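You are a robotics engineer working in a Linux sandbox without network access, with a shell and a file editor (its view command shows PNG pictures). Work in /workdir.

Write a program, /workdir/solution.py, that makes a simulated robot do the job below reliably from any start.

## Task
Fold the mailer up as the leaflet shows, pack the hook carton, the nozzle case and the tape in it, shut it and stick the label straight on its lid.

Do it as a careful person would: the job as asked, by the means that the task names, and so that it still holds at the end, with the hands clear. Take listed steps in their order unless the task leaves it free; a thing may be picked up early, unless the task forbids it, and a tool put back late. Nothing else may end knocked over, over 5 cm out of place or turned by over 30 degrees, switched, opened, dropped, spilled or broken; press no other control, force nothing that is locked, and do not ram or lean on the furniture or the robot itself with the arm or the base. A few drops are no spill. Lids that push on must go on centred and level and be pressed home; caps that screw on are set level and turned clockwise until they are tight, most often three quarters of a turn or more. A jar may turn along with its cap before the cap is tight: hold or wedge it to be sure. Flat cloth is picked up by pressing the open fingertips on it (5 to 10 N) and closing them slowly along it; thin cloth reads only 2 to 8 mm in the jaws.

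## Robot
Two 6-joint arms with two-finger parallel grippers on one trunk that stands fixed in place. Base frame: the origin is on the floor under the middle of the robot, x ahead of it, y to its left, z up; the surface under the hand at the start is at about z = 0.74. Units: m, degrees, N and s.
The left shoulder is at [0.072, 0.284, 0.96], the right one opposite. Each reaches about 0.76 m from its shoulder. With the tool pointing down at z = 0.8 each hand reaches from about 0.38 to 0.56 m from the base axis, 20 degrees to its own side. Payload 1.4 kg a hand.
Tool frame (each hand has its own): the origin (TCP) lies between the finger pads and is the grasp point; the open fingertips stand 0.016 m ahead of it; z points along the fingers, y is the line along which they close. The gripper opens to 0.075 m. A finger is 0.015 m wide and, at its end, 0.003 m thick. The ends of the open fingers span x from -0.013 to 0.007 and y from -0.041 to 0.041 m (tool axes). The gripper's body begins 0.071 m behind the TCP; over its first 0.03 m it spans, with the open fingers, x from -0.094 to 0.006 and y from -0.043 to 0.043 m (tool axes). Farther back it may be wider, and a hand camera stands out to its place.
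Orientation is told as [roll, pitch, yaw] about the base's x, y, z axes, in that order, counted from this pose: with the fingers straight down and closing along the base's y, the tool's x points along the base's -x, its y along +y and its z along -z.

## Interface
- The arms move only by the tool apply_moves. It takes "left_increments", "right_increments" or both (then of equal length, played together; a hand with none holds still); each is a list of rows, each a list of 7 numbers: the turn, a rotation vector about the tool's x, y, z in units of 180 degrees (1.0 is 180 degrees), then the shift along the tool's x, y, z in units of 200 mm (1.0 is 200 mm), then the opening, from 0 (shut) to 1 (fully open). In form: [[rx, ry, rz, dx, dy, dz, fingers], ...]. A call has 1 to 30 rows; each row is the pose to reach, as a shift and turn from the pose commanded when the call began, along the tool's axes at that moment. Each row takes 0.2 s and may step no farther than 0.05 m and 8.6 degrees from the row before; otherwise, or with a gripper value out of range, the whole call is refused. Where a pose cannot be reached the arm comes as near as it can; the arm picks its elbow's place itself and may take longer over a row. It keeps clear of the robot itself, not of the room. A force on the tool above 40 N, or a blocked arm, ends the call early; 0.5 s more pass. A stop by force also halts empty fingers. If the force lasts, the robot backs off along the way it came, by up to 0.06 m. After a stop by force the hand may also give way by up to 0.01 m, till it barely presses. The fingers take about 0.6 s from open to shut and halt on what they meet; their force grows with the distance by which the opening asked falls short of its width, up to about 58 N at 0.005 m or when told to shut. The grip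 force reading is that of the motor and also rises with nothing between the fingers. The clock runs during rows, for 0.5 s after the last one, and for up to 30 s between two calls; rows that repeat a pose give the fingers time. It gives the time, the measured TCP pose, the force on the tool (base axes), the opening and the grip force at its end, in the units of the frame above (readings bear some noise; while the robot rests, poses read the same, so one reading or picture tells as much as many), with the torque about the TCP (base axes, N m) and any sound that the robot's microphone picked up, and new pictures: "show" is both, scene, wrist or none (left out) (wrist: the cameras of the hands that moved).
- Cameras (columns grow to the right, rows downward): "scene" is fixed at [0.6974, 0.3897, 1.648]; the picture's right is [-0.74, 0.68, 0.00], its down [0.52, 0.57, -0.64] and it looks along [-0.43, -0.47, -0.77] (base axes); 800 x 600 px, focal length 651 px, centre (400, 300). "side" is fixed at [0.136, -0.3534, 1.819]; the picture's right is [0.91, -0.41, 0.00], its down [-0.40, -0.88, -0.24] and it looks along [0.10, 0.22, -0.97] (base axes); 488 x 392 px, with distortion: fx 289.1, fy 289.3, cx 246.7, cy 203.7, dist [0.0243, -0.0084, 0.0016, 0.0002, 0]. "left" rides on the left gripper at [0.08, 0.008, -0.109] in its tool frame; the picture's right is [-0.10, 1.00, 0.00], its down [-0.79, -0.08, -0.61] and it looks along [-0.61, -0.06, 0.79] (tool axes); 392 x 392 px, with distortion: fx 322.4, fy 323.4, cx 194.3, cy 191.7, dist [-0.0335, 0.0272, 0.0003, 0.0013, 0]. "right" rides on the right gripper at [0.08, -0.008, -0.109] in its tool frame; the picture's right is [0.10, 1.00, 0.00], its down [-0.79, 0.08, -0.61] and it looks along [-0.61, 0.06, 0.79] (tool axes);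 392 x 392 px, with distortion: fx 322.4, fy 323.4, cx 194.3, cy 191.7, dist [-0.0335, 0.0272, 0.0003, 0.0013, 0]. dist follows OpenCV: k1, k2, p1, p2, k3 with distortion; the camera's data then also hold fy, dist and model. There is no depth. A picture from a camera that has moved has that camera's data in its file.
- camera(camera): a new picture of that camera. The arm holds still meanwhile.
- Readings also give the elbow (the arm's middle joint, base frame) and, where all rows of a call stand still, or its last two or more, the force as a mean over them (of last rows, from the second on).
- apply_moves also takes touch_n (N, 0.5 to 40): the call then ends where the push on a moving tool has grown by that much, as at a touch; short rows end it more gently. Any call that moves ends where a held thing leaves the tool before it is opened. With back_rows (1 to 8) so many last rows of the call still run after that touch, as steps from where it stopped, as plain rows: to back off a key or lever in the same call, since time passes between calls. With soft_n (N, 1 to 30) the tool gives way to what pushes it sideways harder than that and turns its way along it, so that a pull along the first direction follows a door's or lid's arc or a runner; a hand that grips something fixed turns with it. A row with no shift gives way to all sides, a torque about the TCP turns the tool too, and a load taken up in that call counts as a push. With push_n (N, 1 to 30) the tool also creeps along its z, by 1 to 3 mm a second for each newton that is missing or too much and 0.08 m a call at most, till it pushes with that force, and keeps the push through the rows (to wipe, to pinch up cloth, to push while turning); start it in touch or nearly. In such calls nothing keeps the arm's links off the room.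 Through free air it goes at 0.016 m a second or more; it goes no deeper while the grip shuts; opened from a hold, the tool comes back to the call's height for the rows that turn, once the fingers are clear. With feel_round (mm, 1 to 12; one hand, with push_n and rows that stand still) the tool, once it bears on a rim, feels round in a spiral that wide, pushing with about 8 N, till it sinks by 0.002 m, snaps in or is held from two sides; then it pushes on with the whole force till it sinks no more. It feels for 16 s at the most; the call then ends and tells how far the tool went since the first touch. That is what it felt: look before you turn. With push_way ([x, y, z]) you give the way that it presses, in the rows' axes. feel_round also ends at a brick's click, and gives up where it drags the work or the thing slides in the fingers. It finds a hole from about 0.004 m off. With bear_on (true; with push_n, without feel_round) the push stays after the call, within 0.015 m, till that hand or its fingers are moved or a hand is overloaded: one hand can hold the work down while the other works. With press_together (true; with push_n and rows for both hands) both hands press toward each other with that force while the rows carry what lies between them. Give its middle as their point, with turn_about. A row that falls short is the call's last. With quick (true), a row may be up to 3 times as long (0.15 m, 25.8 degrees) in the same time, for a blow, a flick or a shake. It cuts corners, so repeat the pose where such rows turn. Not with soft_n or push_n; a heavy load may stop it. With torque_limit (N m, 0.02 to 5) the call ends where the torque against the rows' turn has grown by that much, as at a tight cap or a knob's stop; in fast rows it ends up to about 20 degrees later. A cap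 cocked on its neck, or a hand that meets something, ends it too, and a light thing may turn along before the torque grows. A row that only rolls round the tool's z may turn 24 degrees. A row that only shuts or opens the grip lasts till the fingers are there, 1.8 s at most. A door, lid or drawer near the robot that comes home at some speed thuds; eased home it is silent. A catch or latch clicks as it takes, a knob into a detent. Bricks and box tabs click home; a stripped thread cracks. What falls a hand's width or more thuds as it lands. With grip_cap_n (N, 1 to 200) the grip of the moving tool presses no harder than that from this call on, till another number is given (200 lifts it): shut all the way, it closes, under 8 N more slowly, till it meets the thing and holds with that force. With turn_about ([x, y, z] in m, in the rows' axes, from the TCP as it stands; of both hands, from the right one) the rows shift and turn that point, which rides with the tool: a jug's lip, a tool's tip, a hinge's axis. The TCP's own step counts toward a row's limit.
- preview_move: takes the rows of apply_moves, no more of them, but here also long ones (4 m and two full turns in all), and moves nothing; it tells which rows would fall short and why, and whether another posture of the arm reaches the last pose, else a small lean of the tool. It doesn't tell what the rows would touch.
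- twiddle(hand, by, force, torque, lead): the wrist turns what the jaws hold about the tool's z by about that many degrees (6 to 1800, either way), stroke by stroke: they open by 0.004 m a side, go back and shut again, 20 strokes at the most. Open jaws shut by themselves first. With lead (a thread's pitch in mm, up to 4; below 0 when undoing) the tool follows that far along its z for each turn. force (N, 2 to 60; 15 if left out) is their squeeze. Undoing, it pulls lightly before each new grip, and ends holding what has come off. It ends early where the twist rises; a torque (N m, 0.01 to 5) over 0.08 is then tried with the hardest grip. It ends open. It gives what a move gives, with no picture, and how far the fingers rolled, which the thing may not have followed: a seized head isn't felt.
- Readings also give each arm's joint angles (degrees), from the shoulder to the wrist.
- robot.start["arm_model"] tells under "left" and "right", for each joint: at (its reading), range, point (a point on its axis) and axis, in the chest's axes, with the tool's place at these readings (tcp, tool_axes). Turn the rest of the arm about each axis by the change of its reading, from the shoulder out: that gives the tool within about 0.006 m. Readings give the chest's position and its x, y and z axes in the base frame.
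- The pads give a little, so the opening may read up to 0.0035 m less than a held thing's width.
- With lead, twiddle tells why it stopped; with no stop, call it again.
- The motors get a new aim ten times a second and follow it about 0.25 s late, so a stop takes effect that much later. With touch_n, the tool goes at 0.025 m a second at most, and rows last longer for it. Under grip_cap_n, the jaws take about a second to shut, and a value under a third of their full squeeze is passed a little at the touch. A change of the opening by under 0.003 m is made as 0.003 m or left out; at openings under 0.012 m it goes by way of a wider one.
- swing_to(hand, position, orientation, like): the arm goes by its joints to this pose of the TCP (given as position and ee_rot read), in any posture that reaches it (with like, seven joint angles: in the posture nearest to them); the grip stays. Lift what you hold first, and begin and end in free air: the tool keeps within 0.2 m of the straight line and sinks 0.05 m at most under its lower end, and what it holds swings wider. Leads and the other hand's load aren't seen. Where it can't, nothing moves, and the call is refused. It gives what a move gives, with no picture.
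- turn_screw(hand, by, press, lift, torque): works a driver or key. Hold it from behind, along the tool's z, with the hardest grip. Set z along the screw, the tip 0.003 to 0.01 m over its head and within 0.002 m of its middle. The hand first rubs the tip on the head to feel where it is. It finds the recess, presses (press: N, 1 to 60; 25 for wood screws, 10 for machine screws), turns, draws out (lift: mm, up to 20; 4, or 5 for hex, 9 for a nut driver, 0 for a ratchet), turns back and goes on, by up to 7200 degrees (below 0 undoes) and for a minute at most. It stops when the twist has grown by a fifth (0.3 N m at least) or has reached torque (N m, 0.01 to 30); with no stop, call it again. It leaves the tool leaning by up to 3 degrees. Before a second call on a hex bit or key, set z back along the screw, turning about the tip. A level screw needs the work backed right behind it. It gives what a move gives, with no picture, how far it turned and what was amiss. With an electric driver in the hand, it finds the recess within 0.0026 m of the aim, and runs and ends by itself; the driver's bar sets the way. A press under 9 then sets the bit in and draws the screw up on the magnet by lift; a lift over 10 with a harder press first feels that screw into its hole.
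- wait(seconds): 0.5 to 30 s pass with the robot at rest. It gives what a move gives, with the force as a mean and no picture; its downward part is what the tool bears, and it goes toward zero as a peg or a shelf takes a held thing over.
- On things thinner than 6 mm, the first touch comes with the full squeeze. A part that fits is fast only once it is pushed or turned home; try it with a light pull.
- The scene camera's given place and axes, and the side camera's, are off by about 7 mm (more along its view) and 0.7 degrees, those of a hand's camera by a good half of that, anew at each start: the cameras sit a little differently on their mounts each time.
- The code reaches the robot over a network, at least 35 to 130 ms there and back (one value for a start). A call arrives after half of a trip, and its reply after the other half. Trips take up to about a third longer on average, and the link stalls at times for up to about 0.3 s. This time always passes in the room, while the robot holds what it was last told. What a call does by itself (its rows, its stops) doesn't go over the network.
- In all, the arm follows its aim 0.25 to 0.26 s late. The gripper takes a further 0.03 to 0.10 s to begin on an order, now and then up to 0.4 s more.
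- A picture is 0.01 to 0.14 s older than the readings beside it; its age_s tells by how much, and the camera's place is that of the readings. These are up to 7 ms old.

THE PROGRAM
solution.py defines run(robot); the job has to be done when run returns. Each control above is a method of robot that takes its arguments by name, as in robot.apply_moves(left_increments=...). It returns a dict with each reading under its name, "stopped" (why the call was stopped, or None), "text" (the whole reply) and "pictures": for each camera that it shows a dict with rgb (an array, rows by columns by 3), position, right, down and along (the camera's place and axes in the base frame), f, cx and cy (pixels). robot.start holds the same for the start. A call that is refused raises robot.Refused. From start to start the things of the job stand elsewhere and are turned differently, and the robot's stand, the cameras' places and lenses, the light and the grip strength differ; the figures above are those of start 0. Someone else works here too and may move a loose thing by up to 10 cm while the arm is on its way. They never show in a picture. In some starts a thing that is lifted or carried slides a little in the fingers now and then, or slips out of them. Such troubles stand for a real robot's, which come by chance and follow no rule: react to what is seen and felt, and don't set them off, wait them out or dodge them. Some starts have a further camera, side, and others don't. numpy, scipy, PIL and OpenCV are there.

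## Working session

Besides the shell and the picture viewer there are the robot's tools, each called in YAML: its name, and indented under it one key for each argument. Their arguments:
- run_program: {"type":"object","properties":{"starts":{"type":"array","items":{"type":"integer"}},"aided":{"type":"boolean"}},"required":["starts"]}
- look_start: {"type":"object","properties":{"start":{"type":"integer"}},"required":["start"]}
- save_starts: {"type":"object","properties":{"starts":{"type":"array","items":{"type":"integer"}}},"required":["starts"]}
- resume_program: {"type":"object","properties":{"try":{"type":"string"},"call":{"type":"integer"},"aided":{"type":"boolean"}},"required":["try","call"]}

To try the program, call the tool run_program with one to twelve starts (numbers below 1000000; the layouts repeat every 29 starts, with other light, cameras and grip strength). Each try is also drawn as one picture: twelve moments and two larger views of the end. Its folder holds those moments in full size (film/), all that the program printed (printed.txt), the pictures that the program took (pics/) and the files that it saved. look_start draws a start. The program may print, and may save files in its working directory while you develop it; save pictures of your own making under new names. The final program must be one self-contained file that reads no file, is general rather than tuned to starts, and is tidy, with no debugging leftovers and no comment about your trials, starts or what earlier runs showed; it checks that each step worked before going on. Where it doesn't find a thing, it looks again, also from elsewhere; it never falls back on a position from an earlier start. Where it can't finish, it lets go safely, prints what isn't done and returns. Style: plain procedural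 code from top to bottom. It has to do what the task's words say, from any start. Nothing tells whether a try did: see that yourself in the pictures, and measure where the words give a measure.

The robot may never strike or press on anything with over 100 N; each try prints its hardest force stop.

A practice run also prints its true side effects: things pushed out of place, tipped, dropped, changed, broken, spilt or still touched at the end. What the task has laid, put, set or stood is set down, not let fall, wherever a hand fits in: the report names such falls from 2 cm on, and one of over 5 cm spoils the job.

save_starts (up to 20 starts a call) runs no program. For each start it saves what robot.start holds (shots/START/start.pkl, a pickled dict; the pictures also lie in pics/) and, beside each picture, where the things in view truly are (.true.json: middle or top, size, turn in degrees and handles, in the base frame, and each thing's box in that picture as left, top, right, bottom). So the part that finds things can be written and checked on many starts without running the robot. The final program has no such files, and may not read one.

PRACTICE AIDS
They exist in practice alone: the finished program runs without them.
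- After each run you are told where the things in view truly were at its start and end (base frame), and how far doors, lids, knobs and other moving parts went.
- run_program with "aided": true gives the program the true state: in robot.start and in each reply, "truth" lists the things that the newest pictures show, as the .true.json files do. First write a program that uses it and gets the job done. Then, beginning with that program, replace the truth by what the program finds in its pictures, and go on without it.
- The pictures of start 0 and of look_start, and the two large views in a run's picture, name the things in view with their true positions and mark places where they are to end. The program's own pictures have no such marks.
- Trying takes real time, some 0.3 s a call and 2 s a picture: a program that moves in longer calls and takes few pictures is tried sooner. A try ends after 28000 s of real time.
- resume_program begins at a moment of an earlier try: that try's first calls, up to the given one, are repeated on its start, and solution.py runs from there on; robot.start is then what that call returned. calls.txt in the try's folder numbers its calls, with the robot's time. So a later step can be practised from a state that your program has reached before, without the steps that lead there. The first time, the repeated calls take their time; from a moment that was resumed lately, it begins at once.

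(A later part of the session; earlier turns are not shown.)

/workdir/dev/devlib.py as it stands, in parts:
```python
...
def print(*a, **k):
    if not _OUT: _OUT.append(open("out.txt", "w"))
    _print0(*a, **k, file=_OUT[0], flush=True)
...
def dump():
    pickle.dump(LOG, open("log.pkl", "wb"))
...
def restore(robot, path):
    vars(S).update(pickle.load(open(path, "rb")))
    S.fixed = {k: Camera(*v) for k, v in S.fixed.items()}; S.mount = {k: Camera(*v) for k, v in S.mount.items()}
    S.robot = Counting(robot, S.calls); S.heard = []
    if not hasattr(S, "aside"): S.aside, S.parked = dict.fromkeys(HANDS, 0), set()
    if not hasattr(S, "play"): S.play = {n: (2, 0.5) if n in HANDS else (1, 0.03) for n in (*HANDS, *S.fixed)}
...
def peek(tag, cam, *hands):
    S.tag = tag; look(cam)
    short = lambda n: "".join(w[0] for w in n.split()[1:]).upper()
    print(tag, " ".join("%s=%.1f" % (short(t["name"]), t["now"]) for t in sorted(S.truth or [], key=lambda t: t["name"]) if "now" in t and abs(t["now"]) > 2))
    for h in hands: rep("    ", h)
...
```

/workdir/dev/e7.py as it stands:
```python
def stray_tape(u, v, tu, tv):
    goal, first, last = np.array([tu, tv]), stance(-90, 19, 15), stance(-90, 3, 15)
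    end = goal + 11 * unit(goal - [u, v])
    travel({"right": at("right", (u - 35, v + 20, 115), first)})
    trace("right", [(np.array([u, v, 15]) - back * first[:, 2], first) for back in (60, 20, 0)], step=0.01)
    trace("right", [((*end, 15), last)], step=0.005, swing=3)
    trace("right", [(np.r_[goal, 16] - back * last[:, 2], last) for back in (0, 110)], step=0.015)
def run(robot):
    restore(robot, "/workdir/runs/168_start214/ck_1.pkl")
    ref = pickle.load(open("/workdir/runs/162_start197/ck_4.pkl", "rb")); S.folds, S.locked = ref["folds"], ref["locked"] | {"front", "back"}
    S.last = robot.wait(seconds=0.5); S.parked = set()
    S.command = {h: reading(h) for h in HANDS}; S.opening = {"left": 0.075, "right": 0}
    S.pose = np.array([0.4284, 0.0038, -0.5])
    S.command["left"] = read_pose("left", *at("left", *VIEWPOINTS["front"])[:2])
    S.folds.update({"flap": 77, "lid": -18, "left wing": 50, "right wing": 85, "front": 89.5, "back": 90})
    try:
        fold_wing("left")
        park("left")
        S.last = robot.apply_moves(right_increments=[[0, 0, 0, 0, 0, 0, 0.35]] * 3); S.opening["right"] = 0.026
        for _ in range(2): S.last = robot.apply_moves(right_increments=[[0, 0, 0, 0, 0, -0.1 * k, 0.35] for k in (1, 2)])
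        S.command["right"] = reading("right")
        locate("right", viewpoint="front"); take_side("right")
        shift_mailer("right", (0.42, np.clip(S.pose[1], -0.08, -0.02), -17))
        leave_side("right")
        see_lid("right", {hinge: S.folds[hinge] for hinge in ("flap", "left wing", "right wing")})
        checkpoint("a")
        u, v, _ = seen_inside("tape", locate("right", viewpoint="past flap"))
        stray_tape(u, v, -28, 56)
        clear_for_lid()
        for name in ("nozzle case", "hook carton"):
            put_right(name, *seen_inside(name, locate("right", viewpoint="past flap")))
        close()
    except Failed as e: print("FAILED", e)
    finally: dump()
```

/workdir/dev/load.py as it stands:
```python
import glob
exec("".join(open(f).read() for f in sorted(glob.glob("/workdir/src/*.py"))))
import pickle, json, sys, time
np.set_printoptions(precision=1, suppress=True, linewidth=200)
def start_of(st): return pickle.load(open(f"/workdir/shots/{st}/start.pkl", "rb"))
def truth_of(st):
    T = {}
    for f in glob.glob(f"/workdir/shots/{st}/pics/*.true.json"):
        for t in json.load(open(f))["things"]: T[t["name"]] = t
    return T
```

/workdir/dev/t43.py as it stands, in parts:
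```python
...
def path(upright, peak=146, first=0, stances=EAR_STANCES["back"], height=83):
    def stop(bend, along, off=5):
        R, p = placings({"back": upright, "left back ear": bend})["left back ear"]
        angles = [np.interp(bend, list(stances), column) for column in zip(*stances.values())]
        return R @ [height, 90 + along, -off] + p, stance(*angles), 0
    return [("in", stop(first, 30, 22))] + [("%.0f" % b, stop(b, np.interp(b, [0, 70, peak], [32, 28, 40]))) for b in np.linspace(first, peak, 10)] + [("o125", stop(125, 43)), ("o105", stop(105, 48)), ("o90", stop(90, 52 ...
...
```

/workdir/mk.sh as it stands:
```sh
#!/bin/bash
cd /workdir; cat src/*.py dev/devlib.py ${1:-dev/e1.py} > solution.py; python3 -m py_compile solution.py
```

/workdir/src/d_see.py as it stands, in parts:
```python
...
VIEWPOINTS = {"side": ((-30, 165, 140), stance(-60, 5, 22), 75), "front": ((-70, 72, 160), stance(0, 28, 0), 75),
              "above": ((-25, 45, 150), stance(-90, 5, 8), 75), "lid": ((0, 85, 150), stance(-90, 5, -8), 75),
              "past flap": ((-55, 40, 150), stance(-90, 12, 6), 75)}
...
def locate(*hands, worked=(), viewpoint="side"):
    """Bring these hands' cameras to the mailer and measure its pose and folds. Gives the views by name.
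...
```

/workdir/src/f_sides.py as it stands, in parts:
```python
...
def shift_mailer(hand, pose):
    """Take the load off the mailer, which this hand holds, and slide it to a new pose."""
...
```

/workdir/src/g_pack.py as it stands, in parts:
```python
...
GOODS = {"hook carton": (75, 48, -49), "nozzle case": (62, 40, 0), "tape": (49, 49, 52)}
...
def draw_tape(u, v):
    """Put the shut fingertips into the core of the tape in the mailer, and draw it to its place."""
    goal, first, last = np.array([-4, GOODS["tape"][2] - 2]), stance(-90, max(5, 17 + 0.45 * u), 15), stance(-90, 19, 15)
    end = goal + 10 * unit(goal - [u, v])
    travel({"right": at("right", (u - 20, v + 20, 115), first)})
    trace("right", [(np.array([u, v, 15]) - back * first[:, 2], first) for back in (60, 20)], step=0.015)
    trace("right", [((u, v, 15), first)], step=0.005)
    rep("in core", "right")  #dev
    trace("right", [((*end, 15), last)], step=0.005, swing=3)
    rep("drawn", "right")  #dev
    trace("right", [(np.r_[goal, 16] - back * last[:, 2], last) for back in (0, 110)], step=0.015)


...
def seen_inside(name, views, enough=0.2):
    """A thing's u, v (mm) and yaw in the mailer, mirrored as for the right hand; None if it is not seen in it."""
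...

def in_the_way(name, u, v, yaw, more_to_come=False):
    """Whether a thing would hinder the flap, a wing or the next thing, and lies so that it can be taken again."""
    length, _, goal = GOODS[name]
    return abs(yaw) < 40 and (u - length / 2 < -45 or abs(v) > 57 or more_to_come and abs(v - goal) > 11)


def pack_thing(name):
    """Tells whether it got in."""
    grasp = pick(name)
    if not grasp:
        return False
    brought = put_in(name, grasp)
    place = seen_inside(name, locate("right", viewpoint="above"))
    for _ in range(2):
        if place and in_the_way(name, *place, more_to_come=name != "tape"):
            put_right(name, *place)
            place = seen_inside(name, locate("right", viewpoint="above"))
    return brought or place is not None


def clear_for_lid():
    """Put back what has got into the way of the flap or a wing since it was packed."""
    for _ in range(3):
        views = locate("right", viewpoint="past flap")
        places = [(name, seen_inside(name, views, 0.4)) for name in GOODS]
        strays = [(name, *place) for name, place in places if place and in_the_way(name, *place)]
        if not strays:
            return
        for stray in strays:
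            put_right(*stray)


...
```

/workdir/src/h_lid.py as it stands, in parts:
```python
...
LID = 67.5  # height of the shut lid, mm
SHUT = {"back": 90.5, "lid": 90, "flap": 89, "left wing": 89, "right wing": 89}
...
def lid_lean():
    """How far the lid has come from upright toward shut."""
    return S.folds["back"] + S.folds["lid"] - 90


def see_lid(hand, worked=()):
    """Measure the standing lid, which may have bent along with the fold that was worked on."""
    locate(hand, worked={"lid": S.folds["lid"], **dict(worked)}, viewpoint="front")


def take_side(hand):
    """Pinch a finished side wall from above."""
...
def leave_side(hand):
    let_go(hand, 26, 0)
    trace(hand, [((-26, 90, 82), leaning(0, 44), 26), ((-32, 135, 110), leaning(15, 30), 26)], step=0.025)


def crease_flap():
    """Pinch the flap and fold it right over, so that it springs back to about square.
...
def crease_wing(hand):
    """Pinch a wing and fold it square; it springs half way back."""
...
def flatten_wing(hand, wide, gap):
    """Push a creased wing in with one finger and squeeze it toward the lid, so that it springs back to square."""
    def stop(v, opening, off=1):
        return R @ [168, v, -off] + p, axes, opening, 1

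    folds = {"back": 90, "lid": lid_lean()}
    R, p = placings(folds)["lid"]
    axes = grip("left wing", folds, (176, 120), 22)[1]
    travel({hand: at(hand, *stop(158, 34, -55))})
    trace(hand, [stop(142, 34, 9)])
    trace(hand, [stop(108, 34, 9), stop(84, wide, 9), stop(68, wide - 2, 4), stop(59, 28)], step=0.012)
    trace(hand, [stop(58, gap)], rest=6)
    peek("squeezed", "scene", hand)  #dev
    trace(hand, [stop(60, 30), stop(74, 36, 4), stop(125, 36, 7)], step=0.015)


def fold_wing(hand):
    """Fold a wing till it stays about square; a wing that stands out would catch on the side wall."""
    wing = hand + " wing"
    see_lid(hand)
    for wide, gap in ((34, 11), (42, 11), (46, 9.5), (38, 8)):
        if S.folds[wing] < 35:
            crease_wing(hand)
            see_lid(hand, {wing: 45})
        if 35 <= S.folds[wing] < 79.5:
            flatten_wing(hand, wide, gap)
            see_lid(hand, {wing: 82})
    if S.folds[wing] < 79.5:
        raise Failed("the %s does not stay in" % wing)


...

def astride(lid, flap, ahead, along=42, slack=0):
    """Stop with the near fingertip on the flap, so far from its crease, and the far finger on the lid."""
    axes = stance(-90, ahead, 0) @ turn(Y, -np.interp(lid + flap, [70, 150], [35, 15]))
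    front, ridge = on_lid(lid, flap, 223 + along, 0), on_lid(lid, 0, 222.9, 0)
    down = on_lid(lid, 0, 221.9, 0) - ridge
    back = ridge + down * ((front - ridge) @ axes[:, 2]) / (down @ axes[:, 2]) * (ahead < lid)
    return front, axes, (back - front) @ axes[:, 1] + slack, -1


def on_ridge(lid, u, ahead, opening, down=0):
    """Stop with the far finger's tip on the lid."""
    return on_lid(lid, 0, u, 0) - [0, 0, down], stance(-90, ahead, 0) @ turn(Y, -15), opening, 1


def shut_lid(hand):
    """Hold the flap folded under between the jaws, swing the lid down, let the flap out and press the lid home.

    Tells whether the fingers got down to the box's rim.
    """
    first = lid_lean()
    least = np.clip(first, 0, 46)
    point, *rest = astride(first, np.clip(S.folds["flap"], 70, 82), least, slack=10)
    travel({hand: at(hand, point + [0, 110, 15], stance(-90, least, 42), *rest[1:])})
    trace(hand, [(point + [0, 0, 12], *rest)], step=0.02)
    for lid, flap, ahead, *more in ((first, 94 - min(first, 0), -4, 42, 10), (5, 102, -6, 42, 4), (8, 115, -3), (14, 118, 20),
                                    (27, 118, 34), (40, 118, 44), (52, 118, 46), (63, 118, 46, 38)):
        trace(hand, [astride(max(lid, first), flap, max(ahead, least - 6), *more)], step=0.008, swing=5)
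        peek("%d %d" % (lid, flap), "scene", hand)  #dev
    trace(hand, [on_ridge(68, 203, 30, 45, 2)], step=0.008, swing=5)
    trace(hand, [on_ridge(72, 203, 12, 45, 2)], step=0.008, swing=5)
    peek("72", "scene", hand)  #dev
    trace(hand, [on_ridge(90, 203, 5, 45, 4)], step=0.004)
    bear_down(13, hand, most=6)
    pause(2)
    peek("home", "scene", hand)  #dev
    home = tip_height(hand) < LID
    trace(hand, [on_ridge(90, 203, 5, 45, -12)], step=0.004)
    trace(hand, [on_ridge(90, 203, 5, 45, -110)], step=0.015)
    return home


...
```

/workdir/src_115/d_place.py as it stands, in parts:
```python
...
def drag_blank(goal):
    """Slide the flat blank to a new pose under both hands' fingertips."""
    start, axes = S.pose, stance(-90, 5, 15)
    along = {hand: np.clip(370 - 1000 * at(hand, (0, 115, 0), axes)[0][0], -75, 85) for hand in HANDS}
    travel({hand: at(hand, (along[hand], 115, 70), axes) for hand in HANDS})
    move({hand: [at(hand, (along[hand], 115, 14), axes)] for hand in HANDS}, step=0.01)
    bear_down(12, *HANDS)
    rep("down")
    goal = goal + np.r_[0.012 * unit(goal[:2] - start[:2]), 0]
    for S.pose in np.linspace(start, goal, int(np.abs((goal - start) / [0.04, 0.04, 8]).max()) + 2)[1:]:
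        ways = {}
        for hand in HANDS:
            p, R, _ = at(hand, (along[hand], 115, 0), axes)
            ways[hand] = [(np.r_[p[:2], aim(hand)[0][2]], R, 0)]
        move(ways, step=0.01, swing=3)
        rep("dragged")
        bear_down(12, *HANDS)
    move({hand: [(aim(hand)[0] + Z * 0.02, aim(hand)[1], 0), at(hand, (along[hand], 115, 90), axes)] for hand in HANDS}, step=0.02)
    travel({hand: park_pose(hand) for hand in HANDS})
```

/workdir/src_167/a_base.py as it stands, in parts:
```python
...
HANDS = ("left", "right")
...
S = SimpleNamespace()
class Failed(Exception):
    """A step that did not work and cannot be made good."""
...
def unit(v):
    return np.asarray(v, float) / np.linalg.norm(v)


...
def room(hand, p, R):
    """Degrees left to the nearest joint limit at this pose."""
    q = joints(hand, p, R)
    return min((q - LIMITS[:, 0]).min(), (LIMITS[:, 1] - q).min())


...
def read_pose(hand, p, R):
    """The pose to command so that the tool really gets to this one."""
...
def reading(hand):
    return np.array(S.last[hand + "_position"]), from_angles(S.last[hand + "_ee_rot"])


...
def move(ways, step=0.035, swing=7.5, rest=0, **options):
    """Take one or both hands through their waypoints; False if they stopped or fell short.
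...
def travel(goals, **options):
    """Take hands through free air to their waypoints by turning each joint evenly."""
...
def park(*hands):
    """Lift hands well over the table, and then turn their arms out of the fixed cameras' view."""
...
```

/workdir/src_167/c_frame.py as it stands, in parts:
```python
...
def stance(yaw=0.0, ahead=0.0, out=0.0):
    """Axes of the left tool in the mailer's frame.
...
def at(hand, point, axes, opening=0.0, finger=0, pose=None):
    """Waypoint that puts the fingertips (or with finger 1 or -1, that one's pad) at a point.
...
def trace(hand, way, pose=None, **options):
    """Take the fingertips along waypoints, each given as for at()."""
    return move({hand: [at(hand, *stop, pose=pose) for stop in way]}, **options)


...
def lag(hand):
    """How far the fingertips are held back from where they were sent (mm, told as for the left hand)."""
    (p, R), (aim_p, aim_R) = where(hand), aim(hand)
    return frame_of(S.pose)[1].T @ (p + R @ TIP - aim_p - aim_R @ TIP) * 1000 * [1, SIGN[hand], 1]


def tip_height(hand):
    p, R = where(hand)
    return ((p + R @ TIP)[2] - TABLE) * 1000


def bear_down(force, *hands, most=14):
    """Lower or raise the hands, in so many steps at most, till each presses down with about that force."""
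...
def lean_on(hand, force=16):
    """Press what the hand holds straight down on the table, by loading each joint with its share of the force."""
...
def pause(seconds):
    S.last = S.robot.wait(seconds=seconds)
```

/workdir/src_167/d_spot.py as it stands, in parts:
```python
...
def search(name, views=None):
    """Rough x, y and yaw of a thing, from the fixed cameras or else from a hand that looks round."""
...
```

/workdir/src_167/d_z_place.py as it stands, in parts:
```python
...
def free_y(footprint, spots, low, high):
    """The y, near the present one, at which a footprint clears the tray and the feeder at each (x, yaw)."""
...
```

```bash
cd /workdir; cat runs/170*/out.txt | uniq | cut -c1-200; python dev/show.py 170 | tr ')' '\n' | grep "right'" | grep -n "clear\|run" | tr '\n' ' '
```

```text
see_lid:2 c197 t761 (430 3 -0) moved 1 -1 0 err [ 0.5 -0.3  0.3] tilt 2.1 sh 0.98 lid=-21
ROOM left [-1]
squeezed FW=89.6 LIW=96.5 LLW=48.6 LWT=82.8 L=-7.0 RFE=89.5 RIW=97.1 RLW=83.1 ROW=89.7 RWT=83.2
     l tip [ 69.6  59.  111.1] lag [ 1.   1.  -2.2] rot [ 0.5 -0.5  0.1] F [-2.7 -0.4  1.1] op 10.7 
see_lid:2 c208 t777 (425 0 -0) moved -5 -3 -0 err [-3.2 -2.4 -0.9] tilt 1.9 sh 0.89 lid=-5 LW=49/49
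squeezed FW=89.6 LIW=96.5 LLW=157.8 LWT=82.8 L=-6.0 RFE=89.5 RIW=97.0 RLW=83.0 ROW=89.7 RWT=83.4
     l tip [ 56.9  59.1 114.4] lag [ 1.7  1.1 -1.2] rot [ 0.2 -0.2  0.2] F [-2.3  0.8  0.5] op 11.4 
see_lid:2 c219 t794 (430 -0 -1) moved 5 -0 -1 err [-0.3 -0.6 -0.4] tilt 1.5 sh 0.97 lid=-5/-6 LW=86/86
wide search, share 0.13
run:14 c231 t807 (385 -24 -10) moved -45 -25 -9 err [0.  1.2 0.3] tilt 0.2 sh 0.96 RW=91/83
see_lid:2 c248 t822 (419 -23 -16) moved -1 1 1 err [0.2 0.2 0.2] tilt 1.2 sh 0.95 lid=-6/-6 flap=80/78 LW=89/86 RW=91/83
CK a call 248 t 822.5 wall 139
run:19 c253 t828 (418 -23 -16) moved -1 0 -0 err [-0.8  0.8  0.1] tilt 0.2 sh 1.00 RW=90/83
packed tape 0.40 [  4.  -48.9]
  items  hook 9 50 11 y0 t0 nozz 3 5 11 y0 t0 tape 1 -52 11 y-35 t0
clear_for_lid:3 c262 t839 (416 -23 -17) moved -2 -1 -1 err [-1.   0.5 -0.1] tilt 0.3 sh 1.00 RW=90/78
packed hook carton 0.59 [12.4 54.2]
  items  hook 10 50 11 y1 t0 nozz 3 5 11 y0 t0 tape -18 -58 11 y-36 t0
packed nozzle case 0.62 [6.4 6.2]
  items  hook 10 50 11 y1 t0 nozz 3 5 11 y0 t0 tape -18 -58 11 y-36 t0
packed tape 0.54 [-16.3 -55.4]
  items  hook 10 50 11 y1 t0 nozz 3 5 11 y0 t0 tape -18 -58 11 y-36 t0
run:23 c267 t841 (416 -23 -17) moved -0 0 0 err [-1.   0.6 -0. ] tilt 0.2 sh 0.99 RW=88/78
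packed nozzle case 0.62 [4.  7.5]
  items  hook 10 50 11 y1 t0 nozz 3 5 11 y0 t0 tape -18 -58 11 y-36 t0
beside r tip [ 6.6  5.3 22.2] lag [ 2.6 -2.3  7.2] rot [-0.4 -0.5 -0.2] F [-4.  -1.8 13.8] op 52.8 
regripped r tip [ 6.6  5.3 22.2] lag [ 2.6 -2.3  7.2] rot [-0.4 -0.5 -0.2] F [-4.  -1.8 13.8] op 52.8 
run:23 c277 t856 (420 -24 -17) moved 4 1 1 err [-0.6  1.   0.1] tilt 0.5 sh 1.00 flap=84/88 RW=86/78
packed hook carton 0.60 [ 6.1 56.1]
  items  hook 10 51 11 y1 t0 nozz 3 5 11 y1 t0 tape -20 -57 11 y-36 t0
beside r tip [ 9.4 45.8 26.2] lag [ 3.2 -4.  11.2] rot [-1.3 -1.2 -0.1] F [-7.4 -5.7 24.3] op 61.1 
regripped r tip [ 9.4 45.8 26.2] lag [ 3.2 -4.  11.2] rot [-1.3 -1.2 -0.1] F [-7.4 -5.7 24.3] op 61.1 
clear_for_lid:3 c287 t871 (433 -25 -21) moved 13 3 -4 err [-0.7  1.2 -0. ] tilt 0.2 sh 1.00 flap=76/71 RW=80/78
packed hook carton 0.52 [10.8 55.6]
  items  hook 11 51 11 y1 t0 nozz 5 7 11 y-0 t0 tape -19 -57 11 y-36 t0
packed nozzle case 0.66 [5.3 8.5]
  items  hook 11 51 11 y1 t0 nozz 5 7 11 y-0 t0 tape -19 -57 11 y-36 t0
packed tape 0.67 [-17.9 -54. ]
  items  hook 11 51 11 y1 t0 nozz 5 7 11 y-0 t0 tape -19 -57 11 y-36 t0
see_lid:2 c292 t876 (434 -25 -21) moved 1 0 -0 err [ 0.1  1.1 -0.1] tilt 0.3 sh 0.99 lid=-11/-9 flap=72/71
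-10 104 BW=89.2 LIW=96.5 LLW=82.4 LWT=82.8 L=-8.7 RIW=96.1 RLW=77.8 ROW=89.6 RWT=83.2 TF=107.1
     r tip [ 58.6  -0.2 167.8] lag [ 0.3 -0.2  2.5] rot [0.4 0.2 0.1] F [-0.1 -0.7  2.4] op 53.0 
5 102 BW=90.1 FW=89.4 LLW=82.4 LWT=82.8 L=3.1 RIW=96.1 RLW=77.8 ROW=89.6 RWT=83.2 TF=110.0
     r tip [ 29.2  -0.5 156. ] lag [ 1.2 -0.5 -0.8] rot [ 0.1 -0.1 -0.2] F [-1.8 -2.7  0.9] op 48.1 
8 115 BW=90.4 FW=89.4 LLW=82.4 LWT=82.8 L=5.5 RIW=96.1 RLW=77.8 ROW=89.6 RWT=83.2 TF=119.9
     r tip [ 25.7   0.  148.7] lag [1.8 0.  1.9] rot [ 0.4 -0.2  0.1] F [1.7 2.4 2.4] op 41.1 
14 118 BW=90.6 FW=89.4 LLW=82.4 LWT=82.8 L=11.4 RIW=96.1 RLW=77.8 ROW=89.6 RWT=83.2 TF=128.7
     r tip [ 16.4  -0.6 146.4] lag [ 0.6 -0.6 -1. ] rot [-0.1  0.3 -0.2] F [2.4 3.6 0.1] op 41.3 
27 118 BW=90.7 FW=89.4 LLW=82.4 LWT=82.8 L=17.2 RIW=95.8 RLW=77.6 ROW=89.6 RWT=83.5 TF=136.6
     r tip [  6.5  -0.8 142.8] lag [ 8.2 -0.8  5.7] rot [ 0.4 -1.9 -0.9] F [3.2 2.6 2.9] op 41.6 
40 118 BW=90.9 FW=89.4 LLW=82.4 LWT=82.8 L=21.0 RIW=85.3 RLW=78.1 ROW=89.6 RWT=95.1 TF=143.9
     r tip [ -0.7  -1.2 140. ] lag [15.  -1.2 18.3] rot [ 0.6 -5.  -1.7] F [ 2.7 -3.1  6.7] op 41.9 
52 118 BW=91.1 FW=89.4 LLW=82.4 LWT=82.8 L=21.1 RIW=84.8 RLW=77.6 ROW=89.6 RWT=95.6 TF=150.9
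     r tip [  0.8  -0.7 139.2] lag [24.2 -0.7 35.7] rot [ 1.3 -9.1 -3.1] F [ 5.  -0.1 15.8] op 40.6 
63 118 BW=91.2 FW=89.4 LLW=82.4 LWT=82.8 L=21.1 RIW=84.6 RLW=77.4 ROW=89.6 RWT=95.8 TF=156.0
     r tip [  4.3  -0.5 136.5] lag [31.2 -0.5 47.6] rot [  1.5 -12.4  -4.2] F [ 6.5 -2.5 21.5] op 39.8 
72 BW=91.2 FW=89.4 LIW=96.5 LLW=82.4 LWT=82.8 L=13.0 RIW=85.4 RLW=76.8 RWT=94.9 TF=131.4
     r tip [-38.8   4.6  91.9] lag [9.1 4.5 5. ] rot [ 1.  -2.2  0.1] F [-0.5 -3.8  2.3] op 45.2 
home BW=90.1 FW=89.4 LIW=96.5 LLW=82.4 LWT=82.8 L=18.8 RIW=85.4 RLW=76.9 RWT=94.9 TF=131.2
     r tip [-29.4   3.9  89.5] lag [23.5  3.9 14.1] rot [ 0.4 -6.6 -0.5] F [-0.3 -1.5 17.5] op 45.5 
wide search, share 0.30
close:7 c334 t915 (368 -21 -17) moved -63 -19 4 err [-0.4 -0.2 -0.3] tilt 0.2 sh 0.98 lid=-3/-2 LW=82 RW=83/77 RT=81/94 RI=98/86
see_lid:2 c339 t919 (369 -20 -17) moved 0 1 0 err [ 0.2  0.3 -0.1] tilt 0.2 sh 0.95 lid=-3/-2 flap=87/90 RW=79/77 RT=81/94 RI=98/86
-2 96 BW=90.0 FW=89.5 LLW=82.3 LWT=82.8 RIW=85.7 RLW=76.9 ROW=89.6 RWT=93.6 TF=100.7
     r tip [ 43.8  -1.2 168.3] lag [ 0.  -1.2  1.3] rot [ 0.1  0.1 -0.1] F [1.3 2.  1.3] op 53.0 
5 102 BW=90.0 FW=89.5 LLW=82.3 LWT=82.8 L=5.8 RIW=85.7 RLW=76.9 ROW=89.6 RWT=93.6 TF=106.6
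     r tip [ 28.7   0.1 158.1] lag [0.7 0.1 1.4] rot [ 0.5  0.2 -0. ] F [-3.5 -3.6  1.2] op 48.1 
8 115 BW=90.0 FW=89.5 LLW=82.3 LWT=82.8 L=9.4 RIW=85.7 RLW=76.9 ROW=89.6 RWT=93.6 TF=117.7
     r tip [ 23.8   0.1 148.7] lag [-0.   0.1  1.9] rot [0.5 0.3 0.2] F [-1.6 -2.7  1. ] op 41.1 
14 118 BW=90.3 FW=89.5 LLW=82.3 LWT=82.8 L=12.3 RIW=85.7 RLW=76.9 ROW=89.6 RWT=93.6 TF=127.5
     r tip [ 16.1  -0.9 146.8] lag [ 0.3 -0.9 -0.7] rot [-0.1  0.4 -0.2] F [ 0.9 -2.   0. ] op 41.3 
27 118 BW=91.1 FW=89.5 LLW=82.3 LWT=82.8 L=20.0 RIW=85.7 RLW=76.8 ROW=89.6 RWT=93.6 TF=132.7
     r tip [  3.7  -0.5 141.1] lag [ 5.4 -0.5  4. ] rot [ 0.1 -1.4 -0.7] F [1.6 2.9 4.3] op 41.3 
40 118 BW=91.2 FW=89.5 LLW=82.3 LWT=82.8 L=20.7 RIW=85.2 RLW=76.6 ROW=89.6 RWT=95.2 TF=143.3
     r tip [ -0.9  -0.3 140.9] lag [14.9 -0.3 19.1] rot [ 0.8 -5.5 -2.1] F [ 2.3 -2.8  8.8] op 42.1 
52 118 BW=91.2 FW=89.5 LLW=82.3 LWT=82.8 L=21.0 RIW=84.8 RLW=76.3 ROW=89.6 RWT=95.6 TF=150.4
     r tip [  0.8   0.2 140. ] lag [24.2  0.2 36.5] rot [  1.4 -10.   -3. ] F [ 5.9 -1.9 17.4] op 40.8 
63 118 BW=91.2 FW=89.5 LLW=82.3 LWT=82.8 L=21.1 RIW=84.5 RLW=76.1 ROW=89.6 RWT=95.8 TF=155.7
     r tip [  4.3  -1.2 137. ] lag [31.2 -1.2 48.1] rot [  1.2 -13.4  -4.1] F [ 7.6 -1.4 21.8] op 40.3 
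72 BW=91.2 FW=89.5 LIW=96.5 LLW=82.3 LOW=89.6 LWT=82.8 L=11.0 RIW=85.5 RLW=75.4 RWT=93.8 TF=130.2
     r tip [-38.1   2.8  92.1] lag [9.8 2.8 5.2] rot [ 0.8 -2.8 -0.1] F [1.6 3.5 5.7] op 45.0 
home BW=89.7 FW=89.5 LIW=96.5 LLW=82.3 LWT=82.8 L=21.2 RIW=85.5 RLW=75.7 RWT=94.9 TF=129.7
     r tip [-26.    2.9  89.4] lag [26.9  2.9 11.8] rot [ 0.3 -7.6 -0.3] F [-0.1 -2.2 17.4] op 45.2 
STOP stopped in row 4 (right hand): the held thing left the tool; the comma
wide search, share 0.21
close:7 c382 t958 (301 -17 -11) moved -66 -17 6 err [-0.  -0.2  0. ] tilt 0.2 sh 0.98 lid=-3/-2 LW=82/82 RW=81/76 RT=81/94 RI=98/86
see_lid:2 c387 t962 (301 -17 -11) moved 0 0 0 err [0.3 0.1 0.1] tilt 0.1 sh 0.95 lid=-3/-2 flap=88/91 RW=77/76 RT=81/94 RI=98/86
-2 96 BW=90.1 FW=89.5 LLW=82.2 LWT=82.8 RIW=85.8 RLW=75.7 ROW=89.6 RWT=93.6 TF=101.5
     r tip [ 43.3   0.6 167.8] lag [-0.3  0.6  0.7] rot [ 0.1  0.3 -0.1] F [-2.7 -2.9 -0.4] op 53.0 
5 102 BW=90.1 FW=89.5 LLW=82.2 LWT=82.8 L=6.1 RIW=85.8 RLW=75.7 ROW=89.6 RWT=93.6 TF=105.7
     r tip [ 28.    1.6 158.7] lag [0.  1.6 1.9] rot [0.7 0.1 0. ] F [-2.6 -2.6 -0.9] op 48.1 
8 115 BW=90.1 FW=89.5 LIW=96.5 LLW=82.2 LWT=82.8 L=9.5 RIW=85.8 RLW=75.7 RWT=93.6 TF=117.8
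     r tip [ 23.7   1.9 149. ] lag [-0.2  1.9  2.3] rot [0.4 0.3 0.2] F [-1.3 -3.1  0.9] op 41.1 
14 118 BW=90.4 FW=89.5 LIW=96.5 LLW=82.2 LWT=82.8 L=12.5 RIW=85.8 RLW=75.7 RWT=93.6 TF=126.2
     r tip [ 14.7   1.4 147.8] lag [-1.1  1.4  0.4] rot [0.2 0.6 0.1] F [ 0.4 -0.2  0.9] op 41.3 
27 118 BW=91.0 FW=89.5 LIW=96.5 LLW=82.2 LWT=82.8 L=20.1 RIW=85.8 RLW=75.6 RWT=93.6 TF=131.6
     r tip [  2.7   0.9 142.1] lag [4.3 0.9 5. ] rot [ 0.5 -0.9 -0.7] F [ 1.6 -0.1  3.8] op 41.3 
40 118 BW=91.1 FW=89.5 LIW=96.5 LLW=82.2 LWT=82.8 L=20.8 RIW=85.2 RLW=75.4 RWT=95.2 TF=143.1
     r tip [ -1.    1.4 141.6] lag [14.8  1.4 19.9] rot [ 0.6 -5.9 -1.6] F [ 2.8 -0.8 10.3] op 42.1 
52 118 BW=91.2 FW=89.5 LIW=96.5 LLW=82.2 LWT=82.8 L=21.0 RIW=84.8 RLW=75.0 RWT=95.6 TF=150.7
     r tip [  1.2   1.8 140.9] lag [24.6  1.8 37.4] rot [  0.8 -10.8  -2.5] F [ 5.1 -0.1 18.3] op 40.8 
63 118 BW=91.2 FW=89.5 LIW=96.5 LLW=82.2 LWT=82.8 L=21.2 RIW=84.5 RLW=74.8 RWT=95.9 TF=155.6
     r tip [  4.1   0.  137.8] lag [31.1  0.  48.9] rot [  0.3 -14.1  -3.1] F [ 7.3  0.1 23.7] op 40.6 
72 BW=91.2 FW=89.5 LIW=96.5 LLW=82.2 LWT=82.8 L=14.9 RIW=85.4 RLW=74.2 RWT=95.0 TF=132.5
     r tip [-37.5   5.6  92.1] lag [10.4  5.6  5.2] rot [ 1.1 -3.1  0.4] F [ 0.3 -2.1  3.7] op 45.0 
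STOP stopped in row 7 (right hand): the force on the tool passed its limit 
SHORT stopped in row 7 (right hand): the force on the tool passed its limit at 44 N (the readings are from after the stop); the commanded pose is now the measured one []
home BW=90.5 FW=89.5 LIW=96.5 LLW=82.2 LWT=82.8 L=18.5 RIW=85.4 RLW=74.3 RWT=94.9 TF=134.4
     r tip [-23.    3.1  91.8] lag [-3.2 -0.1  2. ] rot [-0.2  0.7  0. ] F [-1.6  0.3  9.9] op 44.7 
STOP stopped in row 7 (right hand): the held thing left the tool; the comma
wide search, share 0.24
STOP out of reach
SHORT out of reach ["right hand out of reach, approached as far as the arm can: row 3 (row 3: the arm would meet the robot's body; short by 0.005 m and 0.0 degrees)"]
close:7 c426 t1000 (251 -5 -14) moved -52 2 -3 err [ 0.1 -0.3 -0. ] tilt 0.1 sh 0.87 lid=2/2 LW=82/82 RW=76/74 RT=81/94 RI=98/86
FAILED the lid does not go home
4:, (17, 'run:14', 'right' 5:, (21, 'run:14', 'right' 7:, (29, 'run:19', 'right' 8:, (33, 'clear_for_lid:3', 'right' 9:, (37, 'run:23', 'right' 10:, (41, 'run:23', 'right' 11:, (45, 'clear_for_lid:3', 'right' 
```

```bash
cd /workdir && cat > dev/t75.py <<'E'
import glob, re, numpy as np
np.set_printoptions(precision=1, suppress=True, linewidth=200)
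E = {n: [] for n in ("hook", "nozz", "tape")}
for f in sorted(glob.glob("runs/16[12]_*/out.txt")):
    L = open(f).read().split("\n"); out = []; lags = []
    for i, l in enumerate(L):
        if l.startswith("squeezed") and "=" in l:
            h = L[i + 1].split()[0].upper(); m = re.search(h + r"LW=([\d.]+)", l)
            nxt = next((x for x in L[i + 1:] if x.startswith("fold_wing")), ""); e = re.search(h + r"W=(\S+)", nxt)
            tip = re.search(r"tip \[(.*?)\] lag \[(.*?)\].*op ([\d.]+)", L[i + 1]); lid = re.search(r" L=(\S+)", l)
            out.append("%s %s>%s v%.0f lagu%.0f op%s L%s" % (h, m and m[1], e and e[1], abs(float(tip[1].split()[1])), float(tip[2].split()[0]), tip[3], lid and lid[1]))
        if re.match(r"(14|27|40|52|63) 118", l): lags.append(float(re.search(r"lag \[(.*?)\]", L[i + 1])[1].split()[2]))
        m = re.match(r"packed (\w{4}).* [\d.]+ \[(.*)\]", l)
        if m:
            t = re.search(m[1] + r" (\S+) (\S+)", L[i + 1])
            if t: E[m[1]].append(np.array(m[2].split(), float) - [float(t[1]), float(t[2])])
    if out: print(f[14:17], " | ".join(out), np.array(lags))
for n in E: print(n, np.median(E[n], 0), np.std(E[n], 0))
E
python dev/t75.py; grep -n "wing" src/d_model.py
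```

```text
186 R 156.7>87/84 v60 lagu1 op10.9 L-12.7 | L 160.0>92/88 v60 lagu2 op10.5 L-13.3 [-0.5  0.4  3.8  5.2  6.3]
187 R 155.8>86/84 v62 lagu2 op10.9 L-6.6 | L 158.6>87/86 v60 lagu0 op11.2 L-8.5 [1.  1.9 5.  7.  4.9]
188 R 153.3>84/82 v63 lagu-1 op11.0 L-7.9 | L 163.1>88/88 v60 lagu-2 op10.3 L-9.9 [-5.8 -1.5 -1.4  1.   2. ]
189 R 155.7>86/85 v61 lagu0 op11.2 L-10.4 | L 161.3>92/89 v60 lagu-1 op10.8 L-12.3 [-3.7 -0.5  1.   4.1  3.8]
190 R 157.8>87/86 v60 lagu2 op11.0 L-11.4 | L 154.3>85/84 v61 lagu-1 op11.4 L-11.9 [0.1 1.7 4.8 5.6 5. ]
191 R 157.2>89/86 v61 lagu1 op10.9 L-8.7 | L 159.1>87/87 v61 lagu1 op11.1 L-9.0 [0.5 1.7 5.4 6.  5.4]
192 R 150.4>83/80 v62 lagu2 op11.2 L-11.2 | L 156.2>86/85 v61 lagu3 op11.2 L-11.2 [-0.9  2.3 13.   5.8  6.1]
193 R 150.8>82/80 v63 lagu3 op11.0 L-12.5 | L 151.4>86/82 v61 lagu-4 op11.0 L-16.1 [-2.2  0.9 11.9  4.4  6.3]
194 R 158.5>88/86 v61 lagu1 op11.0 L-9.4 | L 158.9>90/88 v59 lagu2 op11.5 L-11.1 [2.2 2.9 6.1 6.  6.4]
195 R 153.1>85/83 v61 lagu1 op11.1 L-9.3 | L 158.3>87/86 v61 lagu1 op11.1 L-8.9 [-1.4  1.2  3.8  5.2  5. ]
210 R 158.9>87/86 v62 lagu0 op11.1 L-6.5 | L 148.6>82/80 v61 lagu-0 op11.3 L-7.7 [-6.   0.1 -0.4  0.3  0.3]
196 R 154.2>85/83 v62 lagu1 op10.9 L-7.4 | L 160.2>89/88 v60 lagu-0 op11.2 L-7.8 [-0.5  0.6  3.7  4.6  4.9]
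197 R 150.0>82/81 v63 lagu2 op11.1 L-9.4 | L 157.0>86/85 v61 lagu0 op11.1 L-10.2 [-0.8  1.7 13.   4.5  6.1]
198 R 158.2>86/86 v61 lagu3 op11.3 L-10.8 | L 158.7>89/87 v60 lagu2 op11.1 L-10.7 [-2.1 -1.3  2.8  4.4  4.8]
200 R 157.5>86/86 v59 lagu2 op11.5 L-8.2 | L 159.0>92/86 v61 lagu1 op11.5 L-7.9 [-0.8  0.1  2.1  4.7  5.4]
201 R 157.5>87/85 v61 lagu1 op11.9 L-5.6 | L 156.9>87/85 v61 lagu1 op11.1 L-7.9 [-0.9  0.1  2.8  4.3  3.2]
203 R 148.5>83/80 v62 lagu3 op11.1 L-6.7 | L 162.1>92/87 v59 lagu0 op10.5 L-9.8 [-0.2  4.   9.8  6.   6.4]
204 R 156.0>86/84 v61 lagu1 op10.9 L-11.3 | L 156.6>87/85 v60 lagu-0 op11.1 L-13.2 [-0.3  1.4  3.3  4.9  5.1]
207 R 157.6>95/86 v60 lagu-1 op11.2 L-13.8 | L 163.8>90/88 v58 lagu0 op10.7 L-13.7 [-1.2  0.9  3.4  5.5  6.1]
210 R 156.2>88/84 v62 lagu4 op10.8 L-4.4 | L 155.9>93/85 v61 lagu1 op11.1 L-5.7 [-1.6 -0.3  3.2  5.4  4.8]
213 R 160.1>88/86 v60 lagu1 op10.8 L-7.3 | L 161.3>89/88 v58 lagu-1 op11.2 L-6.0 [-0.8 -0.5  2.2  6.6  3.9]
hook [0.8 1.1] [1.4 1.7]
nozz [1. 2.] [1.3 1.6]
tape [0.5 1.8] [1.2 1. ]
19:    "wing": ("lid", 82.5, [(120, 82.5), (127.4, 102.8), (135.4, 113.6), (148.6, 126.4), (165.3, 138), (196.8, 138),
```

```bash
cd /workdir && cat > /tmp/ed.py <<'E'
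import sys; sys.path.insert(0,'dev'); from sub import sub
sub('g_pack.py', '''    goal, first, last = np.array([-4, GOODS["tape"][2] - 2]), stance(-90, max(5, 17 + 0.45 * u), 15), stance(-90, 19, 15)
    end = goal + 10 * unit(goal - [u, v])
    travel({"right": at("right", (u - 20, v + 20, 115), first)})
''', '''    goal, first, last = np.array([-10, 50]), stance(-90, max(4, 22 + 0.65 * u), 6), stance(-90, 22, 6)
    end = goal + 11 * unit(goal - [u, v])
    travel({"right": at("right", np.array([u, v, 15]) - 105 * first[:, 2], first)})
''')
sub('g_pack.py', '''np.r_[goal, 16] - back''', '''np.r_[(goal + end) / 2, 16] - back''')
sub('g_pack.py', '''def in_the_way(name, u, v, yaw, more_to_come=False):
    """Whether a thing would hinder the flap, a wing or the next thing, and lies so that it can be taken again."""
    length, _, goal = GOODS[name]
    return abs(yaw) < 40 and (u - length / 2 < -45 or abs(v) > 57 or more_to_come and abs(v - goal) > 11)
''', '''def under_flap(name, u, v, yaw):
    """Whether a thing lies where the flap is to go, and so that it can be taken again."""
    return abs(yaw) < 40 and u - GOODS[name][0] / 2 < -44


def in_the_way(name, u, v, yaw):
    """Likewise, but also where it would hinder a wing or the next thing."""
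    return under_flap(name, u, v, yaw) or abs(yaw) < 40 and (abs(v) > 57 or name != "tape" and abs(v - GOODS[name][2]) > 11)
''')
sub('g_pack.py', '''in_the_way(name, *place, more_to_come=name != "tape")''', '''in_the_way(name, *place)''')
sub('g_pack.py', '''if place and in_the_way(name, *place)]''', '''if place and under_flap(name, *place)]''')
sub('g_pack.py', '''the way of the flap or a wing since''', '''the way of the flap since''')
sub('g_pack.py', '''seen_inside(name, views, 0.4)''', '''seen_inside(name, views, 0.35)''')
sub('h_lid.py', '''stop(68, wide - 2, 4), stop(59, 28)], step=0.012)
    trace(hand, [stop(58, gap)], rest=6)''', '''stop(68, wide - 2, 4), stop(57, 28)], step=0.012)
    trace(hand, [stop(56, gap)], rest=6)''')
s = open('src/h_lid.py').read()
a, b = s.index("def fold_wing"), s.index("def astride")
s = s[:a] + '''def fold_wing(hand, gap):
    """Fold a wing till it stays about square; a wing that stands out would catch on the side wall."""
    wing = hand + " wing"
    see_lid(hand)
    for wide, tighter in ((36, 0), (42, 1), (46, 2), (38, 2)):
        if S.folds[wing] < 35:
            crease_wing(hand)
            see_lid(hand, {wing: 45})
        if S.folds[wing] >= 35:
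            flatten_wing(hand, wide, gap - tighter)
            see_lid(hand, {wing: 82})
        if S.folds[wing] > 83.5 - 2 * tighter:
            return
    raise Failed("the %s does not stay in" % wing)


def fold_wings(gap):
    """Fold both wings of the mailer, which the left hand holds, and leave it where the right hand can shut it."""
    shift_mailer("left", (0.405, free_y("box", [(0.405, 0)], 0.005, 0.05), 0))
    lean_on("left")
    fold_wing("right", gap)
    take_side("right")
    leave_side("left")
    shift_mailer("right", (0.405, free_y("wings", [(0.405, 0)], -0.15, 0.03), 0))
    lean_on("right")
    fold_wing("left", gap)
    park("left")
    shift_mailer("right", (0.42, np.clip(S.pose[1], -0.08, -0.02), -17))
    leave_side("right")


def crease_lid():
    locate("left")
    take_side("left")
    shift_mailer("left", (0.45, free_y("box", [(0.45, 0)], -0.09, 0.01), 0))
    lean_on("left", 20)
    see_lid("right")
    for _ in range(2):
        crease_flap()
        see_lid("right", {"flap": 76, "lid": -5})
        if S.folds["flap"] > 55:
            return fold_wings(10.7)
    raise Failed("the flap does not stay folded")


''' + s[b:]
a = s.index("def shut_lid")
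s = s[:a] + '''def swing_lid(hand):
    """Hold the flap folded under between the jaws and swing the lid down till the flap is in the box.

    Where a wing catches on its side wall, the lid is stood up again and this gives False.
    """
    first = lid_lean()
    point, *rest = astride(first, np.clip(S.folds["flap"], 70, 82), max(first, 0), slack=10)
    beside = at(hand, point + [0, 110, 15], stance(-90, max(first, 0), 42), *rest[1:])
    way = [(point + [0, 0, 12], *rest)] + [astride(max(lid, first), *more) for lid, *more in (
        (first, 94 - min(first, 0), -4, 42, 10), (5, 102, -6, 42, 4), (8, 115, -3), (14, 118, 20),
        (27, 118, 34), (40, 118, 44), (52, 118, 46), (63, 118, 46, 38))]
    travel({hand: beside})
    trace(hand, way[:1], step=0.02)
    for stop in way[1:]:
        trace(hand, [stop], step=0.008, swing=5)
        peek("swing", "scene", hand)  #dev
        if lag(hand)[2] > 25:
            trace(hand, way[4::-1], step=0.008, swing=5)
            move({hand: [beside]}, step=0.02)
            return False
    return True


def press_lid(hand):
    """Let the flap out and press the lid home. Tells whether the fingers got down to the box's rim."""
    trace(hand, [on_ridge(68, 203, 30, 45, 2)], step=0.008, swing=5)
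    trace(hand, [on_ridge(72, 203, 12, 45, 2)], step=0.008, swing=5)
    peek("72", "scene", hand)  #dev
    trace(hand, [on_ridge(90, 203, 5, 45, 4)], step=0.004)
    bear_down(13, hand, most=6)
    pause(2)
    peek("home", "scene", hand)  #dev
    home = tip_height(hand) < LID
    trace(hand, [on_ridge(90, 203, 5, 45, -12)], step=0.004)
    trace(hand, [on_ridge(90, 203, 5, 45, -110)], step=0.015)
    return home


def close():
    for attempt in range(3):
        if attempt:
            park("right")
            locate("left", viewpoint="front")
            take_side("left")
            fold_wings(10.7 - attempt)
        clear_for_lid()
        see_lid("right", {hinge: S.folds[hinge] for hinge in ("flap", "left wing", "right wing")})
        if min(S.folds["left wing"], S.folds["right wing"]) > 72 and swing_lid("right"):
            break
    else:
        raise Failed("the wings do not go into the box")
    home = press_lid("right")
    S.folds.update(SHUT)
    locate("right", worked={"lid": 90})
    if not home or lid_lean() < 70:
        raise Failed("the lid does not go home")
    S.folds.update(SHUT)
    S.locked.update(SHUT)
'''
open('src/h_lid.py', 'w').write(s)
E
python /tmp/ed.py; ./rel.sh; cat > /tmp/t.py <<'E'
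exec(open("/workdir/dev/load.py").read())
S.errors = {h: np.zeros(17) for h in HANDS}
for pose in ((0.42, -0.02, -17), (0.42, -0.08, -17), (0.45, -0.03, -17), (0.39, 0.03, 0), (0.39, -0.01, 0)):
    S.pose = np.array(pose)
    print(pose, [round(room("right", *at("right", *s)[:2])) for s in (VIEWPOINTS["past flap"], ((-28, 55, 15), stance(-90, 4, 6)), ((-35, 66, 120), stance(-90, 4, 6)), ((1, 50, 15), stance(-90, 22, 6)), ((-45, 60, 120), stance(-90, 22, 6)))])
E
python /tmp/t.py
python - <<'E'
s = open("/workdir/dev/e7.py").read()
s = s[:s.index("def run")].replace("stance(-90, 19, 15), stance(-90, 3, 15)", "stance(-90, 22, 6), stance(-90, -4, 6)").replace("11 * unit", "12 * unit")
s += '''def run(robot):
    restore(robot, "/workdir/runs/170_start214/ck_a.pkl")
    S.last = robot.wait(seconds=0.5)
    S.pose = np.array([0.418, -0.023, -16]); S.command["right"] = read_pose("right", *at("right", *VIEWPOINTS["past flap"])[:2])
    try:
        u, v, _ = seen_inside("tape", locate("right", viewpoint="past flap"))
        stray_tape(u, v - 3, -28, 54)
        close()
    except Failed as e: print("FAILED", e)
    finally: dump()
'''
open("/workdir/dev/e7.py", "w").write(s.replace("stance(-90, 22, 6), stance", "stance(-90, 10, 6), stance"))
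E
./mk.sh dev/e7.py; sed -n '845,850p' runs/170_start214/calls.txt; wc -l runs/170_start214/calls.txt; head -2 runs/170_start214/calls.txt; grep -n " 83[89]\.. s" runs/170_start214/calls.txt
```

```text
(0.42, -0.02, -17) [35, 54, 36, 69, 50]
(0.42, -0.08, -17) [39, 59, 39, 57, 56]
(0.45, -0.03, -17) [34, 52, 34, 68, 51]
(0.39, 0.03, 0) [36, 53, 35, 69, 55]
(0.39, -0.01, 0) [39, 57, 38, 60, 58]
823 runs/170_start214/calls.txt
1 2.1 s apply_moves
2 3.5 s apply_moves
655:655 838.6 s apply_moves
656:656 838.6 s camera
657:657 838.7 s camera
658:658 838.8 s camera
659:659 838.8 s camera
```

```bash
cd /workdir && python - <<'E'
s = open("/workdir/dev/e7.py").read()
s = s[:s.index("def run")].replace("stance(-90, 10, 6), stance", "stance(-90, 22, 6), stance")
s += '''def run(robot):
    restore(robot, "/workdir/runs/168_start214/ck_1.pkl")
    ref = pickle.load(open("/workdir/runs/162_start197/ck_4.pkl", "rb")); S.folds, S.locked = ref["folds"], ref["locked"] | {"front", "back"}
    S.last = robot.wait(seconds=0.5); S.parked = set()
    S.command = {h: reading(h) for h in HANDS}; S.opening = {"left": 0.075, "right": 0}
    S.pose = np.array([0.4284, 0.0038, -0.5])
    S.command["left"] = read_pose("left", *at("left", *VIEWPOINTS["front"])[:2])
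    S.folds.update({"flap": 77, "lid": -20, "left wing": 50, "right wing": 85, "front": 89.5, "back": 90})
    try:
        flatten_wing("left", 42, 17)
        see_lid("left", {"left wing": 82})
        park("left")
        S.last = robot.apply_moves(right_increments=[[0, 0, 0, 0, 0, 0, 0.35]] * 3); S.opening["right"] = 0.026
        for _ in range(2): S.last = robot.apply_moves(right_increments=[[0, 0, 0, 0, 0, -0.1 * k, 0.35] for k in (1, 2)])
        S.command["right"] = reading("right")
        locate("right", viewpoint="front"); take_side("right")
        shift_mailer("right", (0.42, np.clip(S.pose[1], -0.08, -0.02), -17))
        leave_side("right")
        u, v, _ = seen_inside("tape", locate("right", viewpoint="past flap"))
        stray_tape(u, v, -30, 54)
        close()
    except Failed as e: print("FAILED", e)
    finally: dump()
'''
open("/workdir/dev/e7.py", "w").write(s)
E
./mk.sh dev/e7.py
```

```text
(no output)
```

resume_program:
  try: "167_start214"
  call: 585
  aided: true

```text
start 214: the program ran to its end; ended at 989 s after 202 calls; force stops 0; side effects: none; picture: runs/171_start214/film.png
truly, at the start (base frame, m): mailer middle [0.293, 0.022, 0.741], turned -94.0 degrees; hook carton middle [0.491, -0.251, 0.752], turned -42.0 degrees; mailer inside top [0.297, 0.022, 0.743], turned -94.0 degrees; nozzle case middle [0.433, -0.307, 0.752], turned -52.0 degrees; tape middle [0.376, -0.363, 0.752], turned 134.0 degrees; label middle [0.305, 0.425, 0.815], turned -92.0 degrees; mailer right inner wall middle [0.278, -0.174, 0.741], turned to 0.0 degrees (shut 90.0, open 0.0); mailer right wall top middle [0.281, -0.139, 0.741], turned to 0.0 degrees (shut 90.0, open 0.0); mailer front wall middle [0.207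, 0.029, 0.741], turned to 0.0 degrees (shut 90.0, open 0.0); mailer left front ear middle [0.217, 0.142, 0.741], turned to -0.0 degrees (shut 90.0, open 0.0); mailer left outer wall middle [0.303, 0.148, 0.741], turned to -0.0 degrees (shut 90.0, open 0.0); mailer right outer wall middle [0.283, -0.103, 0.741], turned to -0.0 degrees (shut 90.0, open 0.0); mailer right back ear middle [0.369, -0.098, 0.741], turned to 0.0 degrees (shut 90.0, open 0.0); order tray middle [0.433, -0.307, 0.746], turned -46.0 degrees; mailer left wall top middle [0.306, 0.184, 0.741], turned to 0.0 degrees (shut 90.0, open 0.0); mailer back wall middle [0.38, 0.016, 0.741], turned to -0.0 degrees (shut 90.0, open 0.0)
truly, at the end (base frame, m): label middle [0.305, 0.425, 0.815], turned -92.0 degrees; mailer right wall top middle [0.412, -0.103, 0.807], turned to 82.9 degrees (shut 90.0, open 0.0); mailer right outer wall middle [0.411, -0.106, 0.774], turned to 89.6 degrees (shut 90.0, open 0.0); mailer right lid wing middle [0.415, -0.095, 0.78], turned to 90.7 degrees (shut 90.0, open 0.0); mailer right inner wall middle [0.413, -0.099, 0.775], turned to 96.4 degrees (shut 90.0, open 0.0); mailer lid middle [0.435, -0.015, 0.804], turned to 91.3 degrees (shut 90.0, open 0.0); order tray middle [0.433, -0.307, 0.746], turned -46.0 degrees; mailer front wall middle [0.382, -0.002, 0.774], turned to 89.2 degrees (shut 90.0, open 0.0); mailer tuck flap middle [0.384, -0.003, 0.773], turned to 88.3 degrees (shut 90.0, open 0.0); label feeder middle [0.343, 0.424, 0.777], turned -92.0 degrees; mailer back wall middle [0.486, -0.029, 0.774], turned to 91.2 degrees (shut 90.0, open 0.0); mailer left wall top middle [0.457, 0.072, 0.806], turned to 93.5 degrees (shut 90.0, open 0.0); mailer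 left lid wing middle [0.456, 0.064, 0.78], turned to 89.1 degrees (shut 90.0, open 0.0); mailer left inner wall middle [0.456, 0.068, 0.774], turned to 85.9 degrees (shut 90.0, open 0.0); mailer left outer wall middle [0.458, 0.075, 0.774], turned to 89.6 degrees (shut 90.0, open 0.0)
truly, parts that move: mailer right inner wall turns from 90 (shut) to 0 (open) degrees: 0 at the start, 0 to 97.6 on the way, 96.4 at the end; mailer right wall top turns from 90 (shut) to 0 (open) degrees: 0 at the start, 0 to 83.3 on the way, 82.9 at the end; mailer front wall turns from 90 (shut) to 0 (open) degrees: 0 at the start, 0 to 89.6 on the way, 89.2 at the end; mailer left front ear turns from 90 (shut) to 0 (open) degrees: -0 at the start, -0 to 89.5 on the way, 89.5 at the end; mailer left outer wall turns from 90 (shut) to 0 (open) degrees: -0 at the start, -0 to 89.7 on the way, 89.6 at the end; mailer right outer wall turns from 90 (shut) to 0 (open) degrees: -0 at the start, -0 to 90 on the way, 89.6 at the end; mailer right back ear turns from 90 (shut) to 0 (open) degrees: 0 at the start, 0 to 0 on the way, 0 at the end; mailer left wall top turns from 90 (shut) to 0 (open) degrees: 0 at the start, 0 to 95.5 on the way, 93.5 at the end
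```

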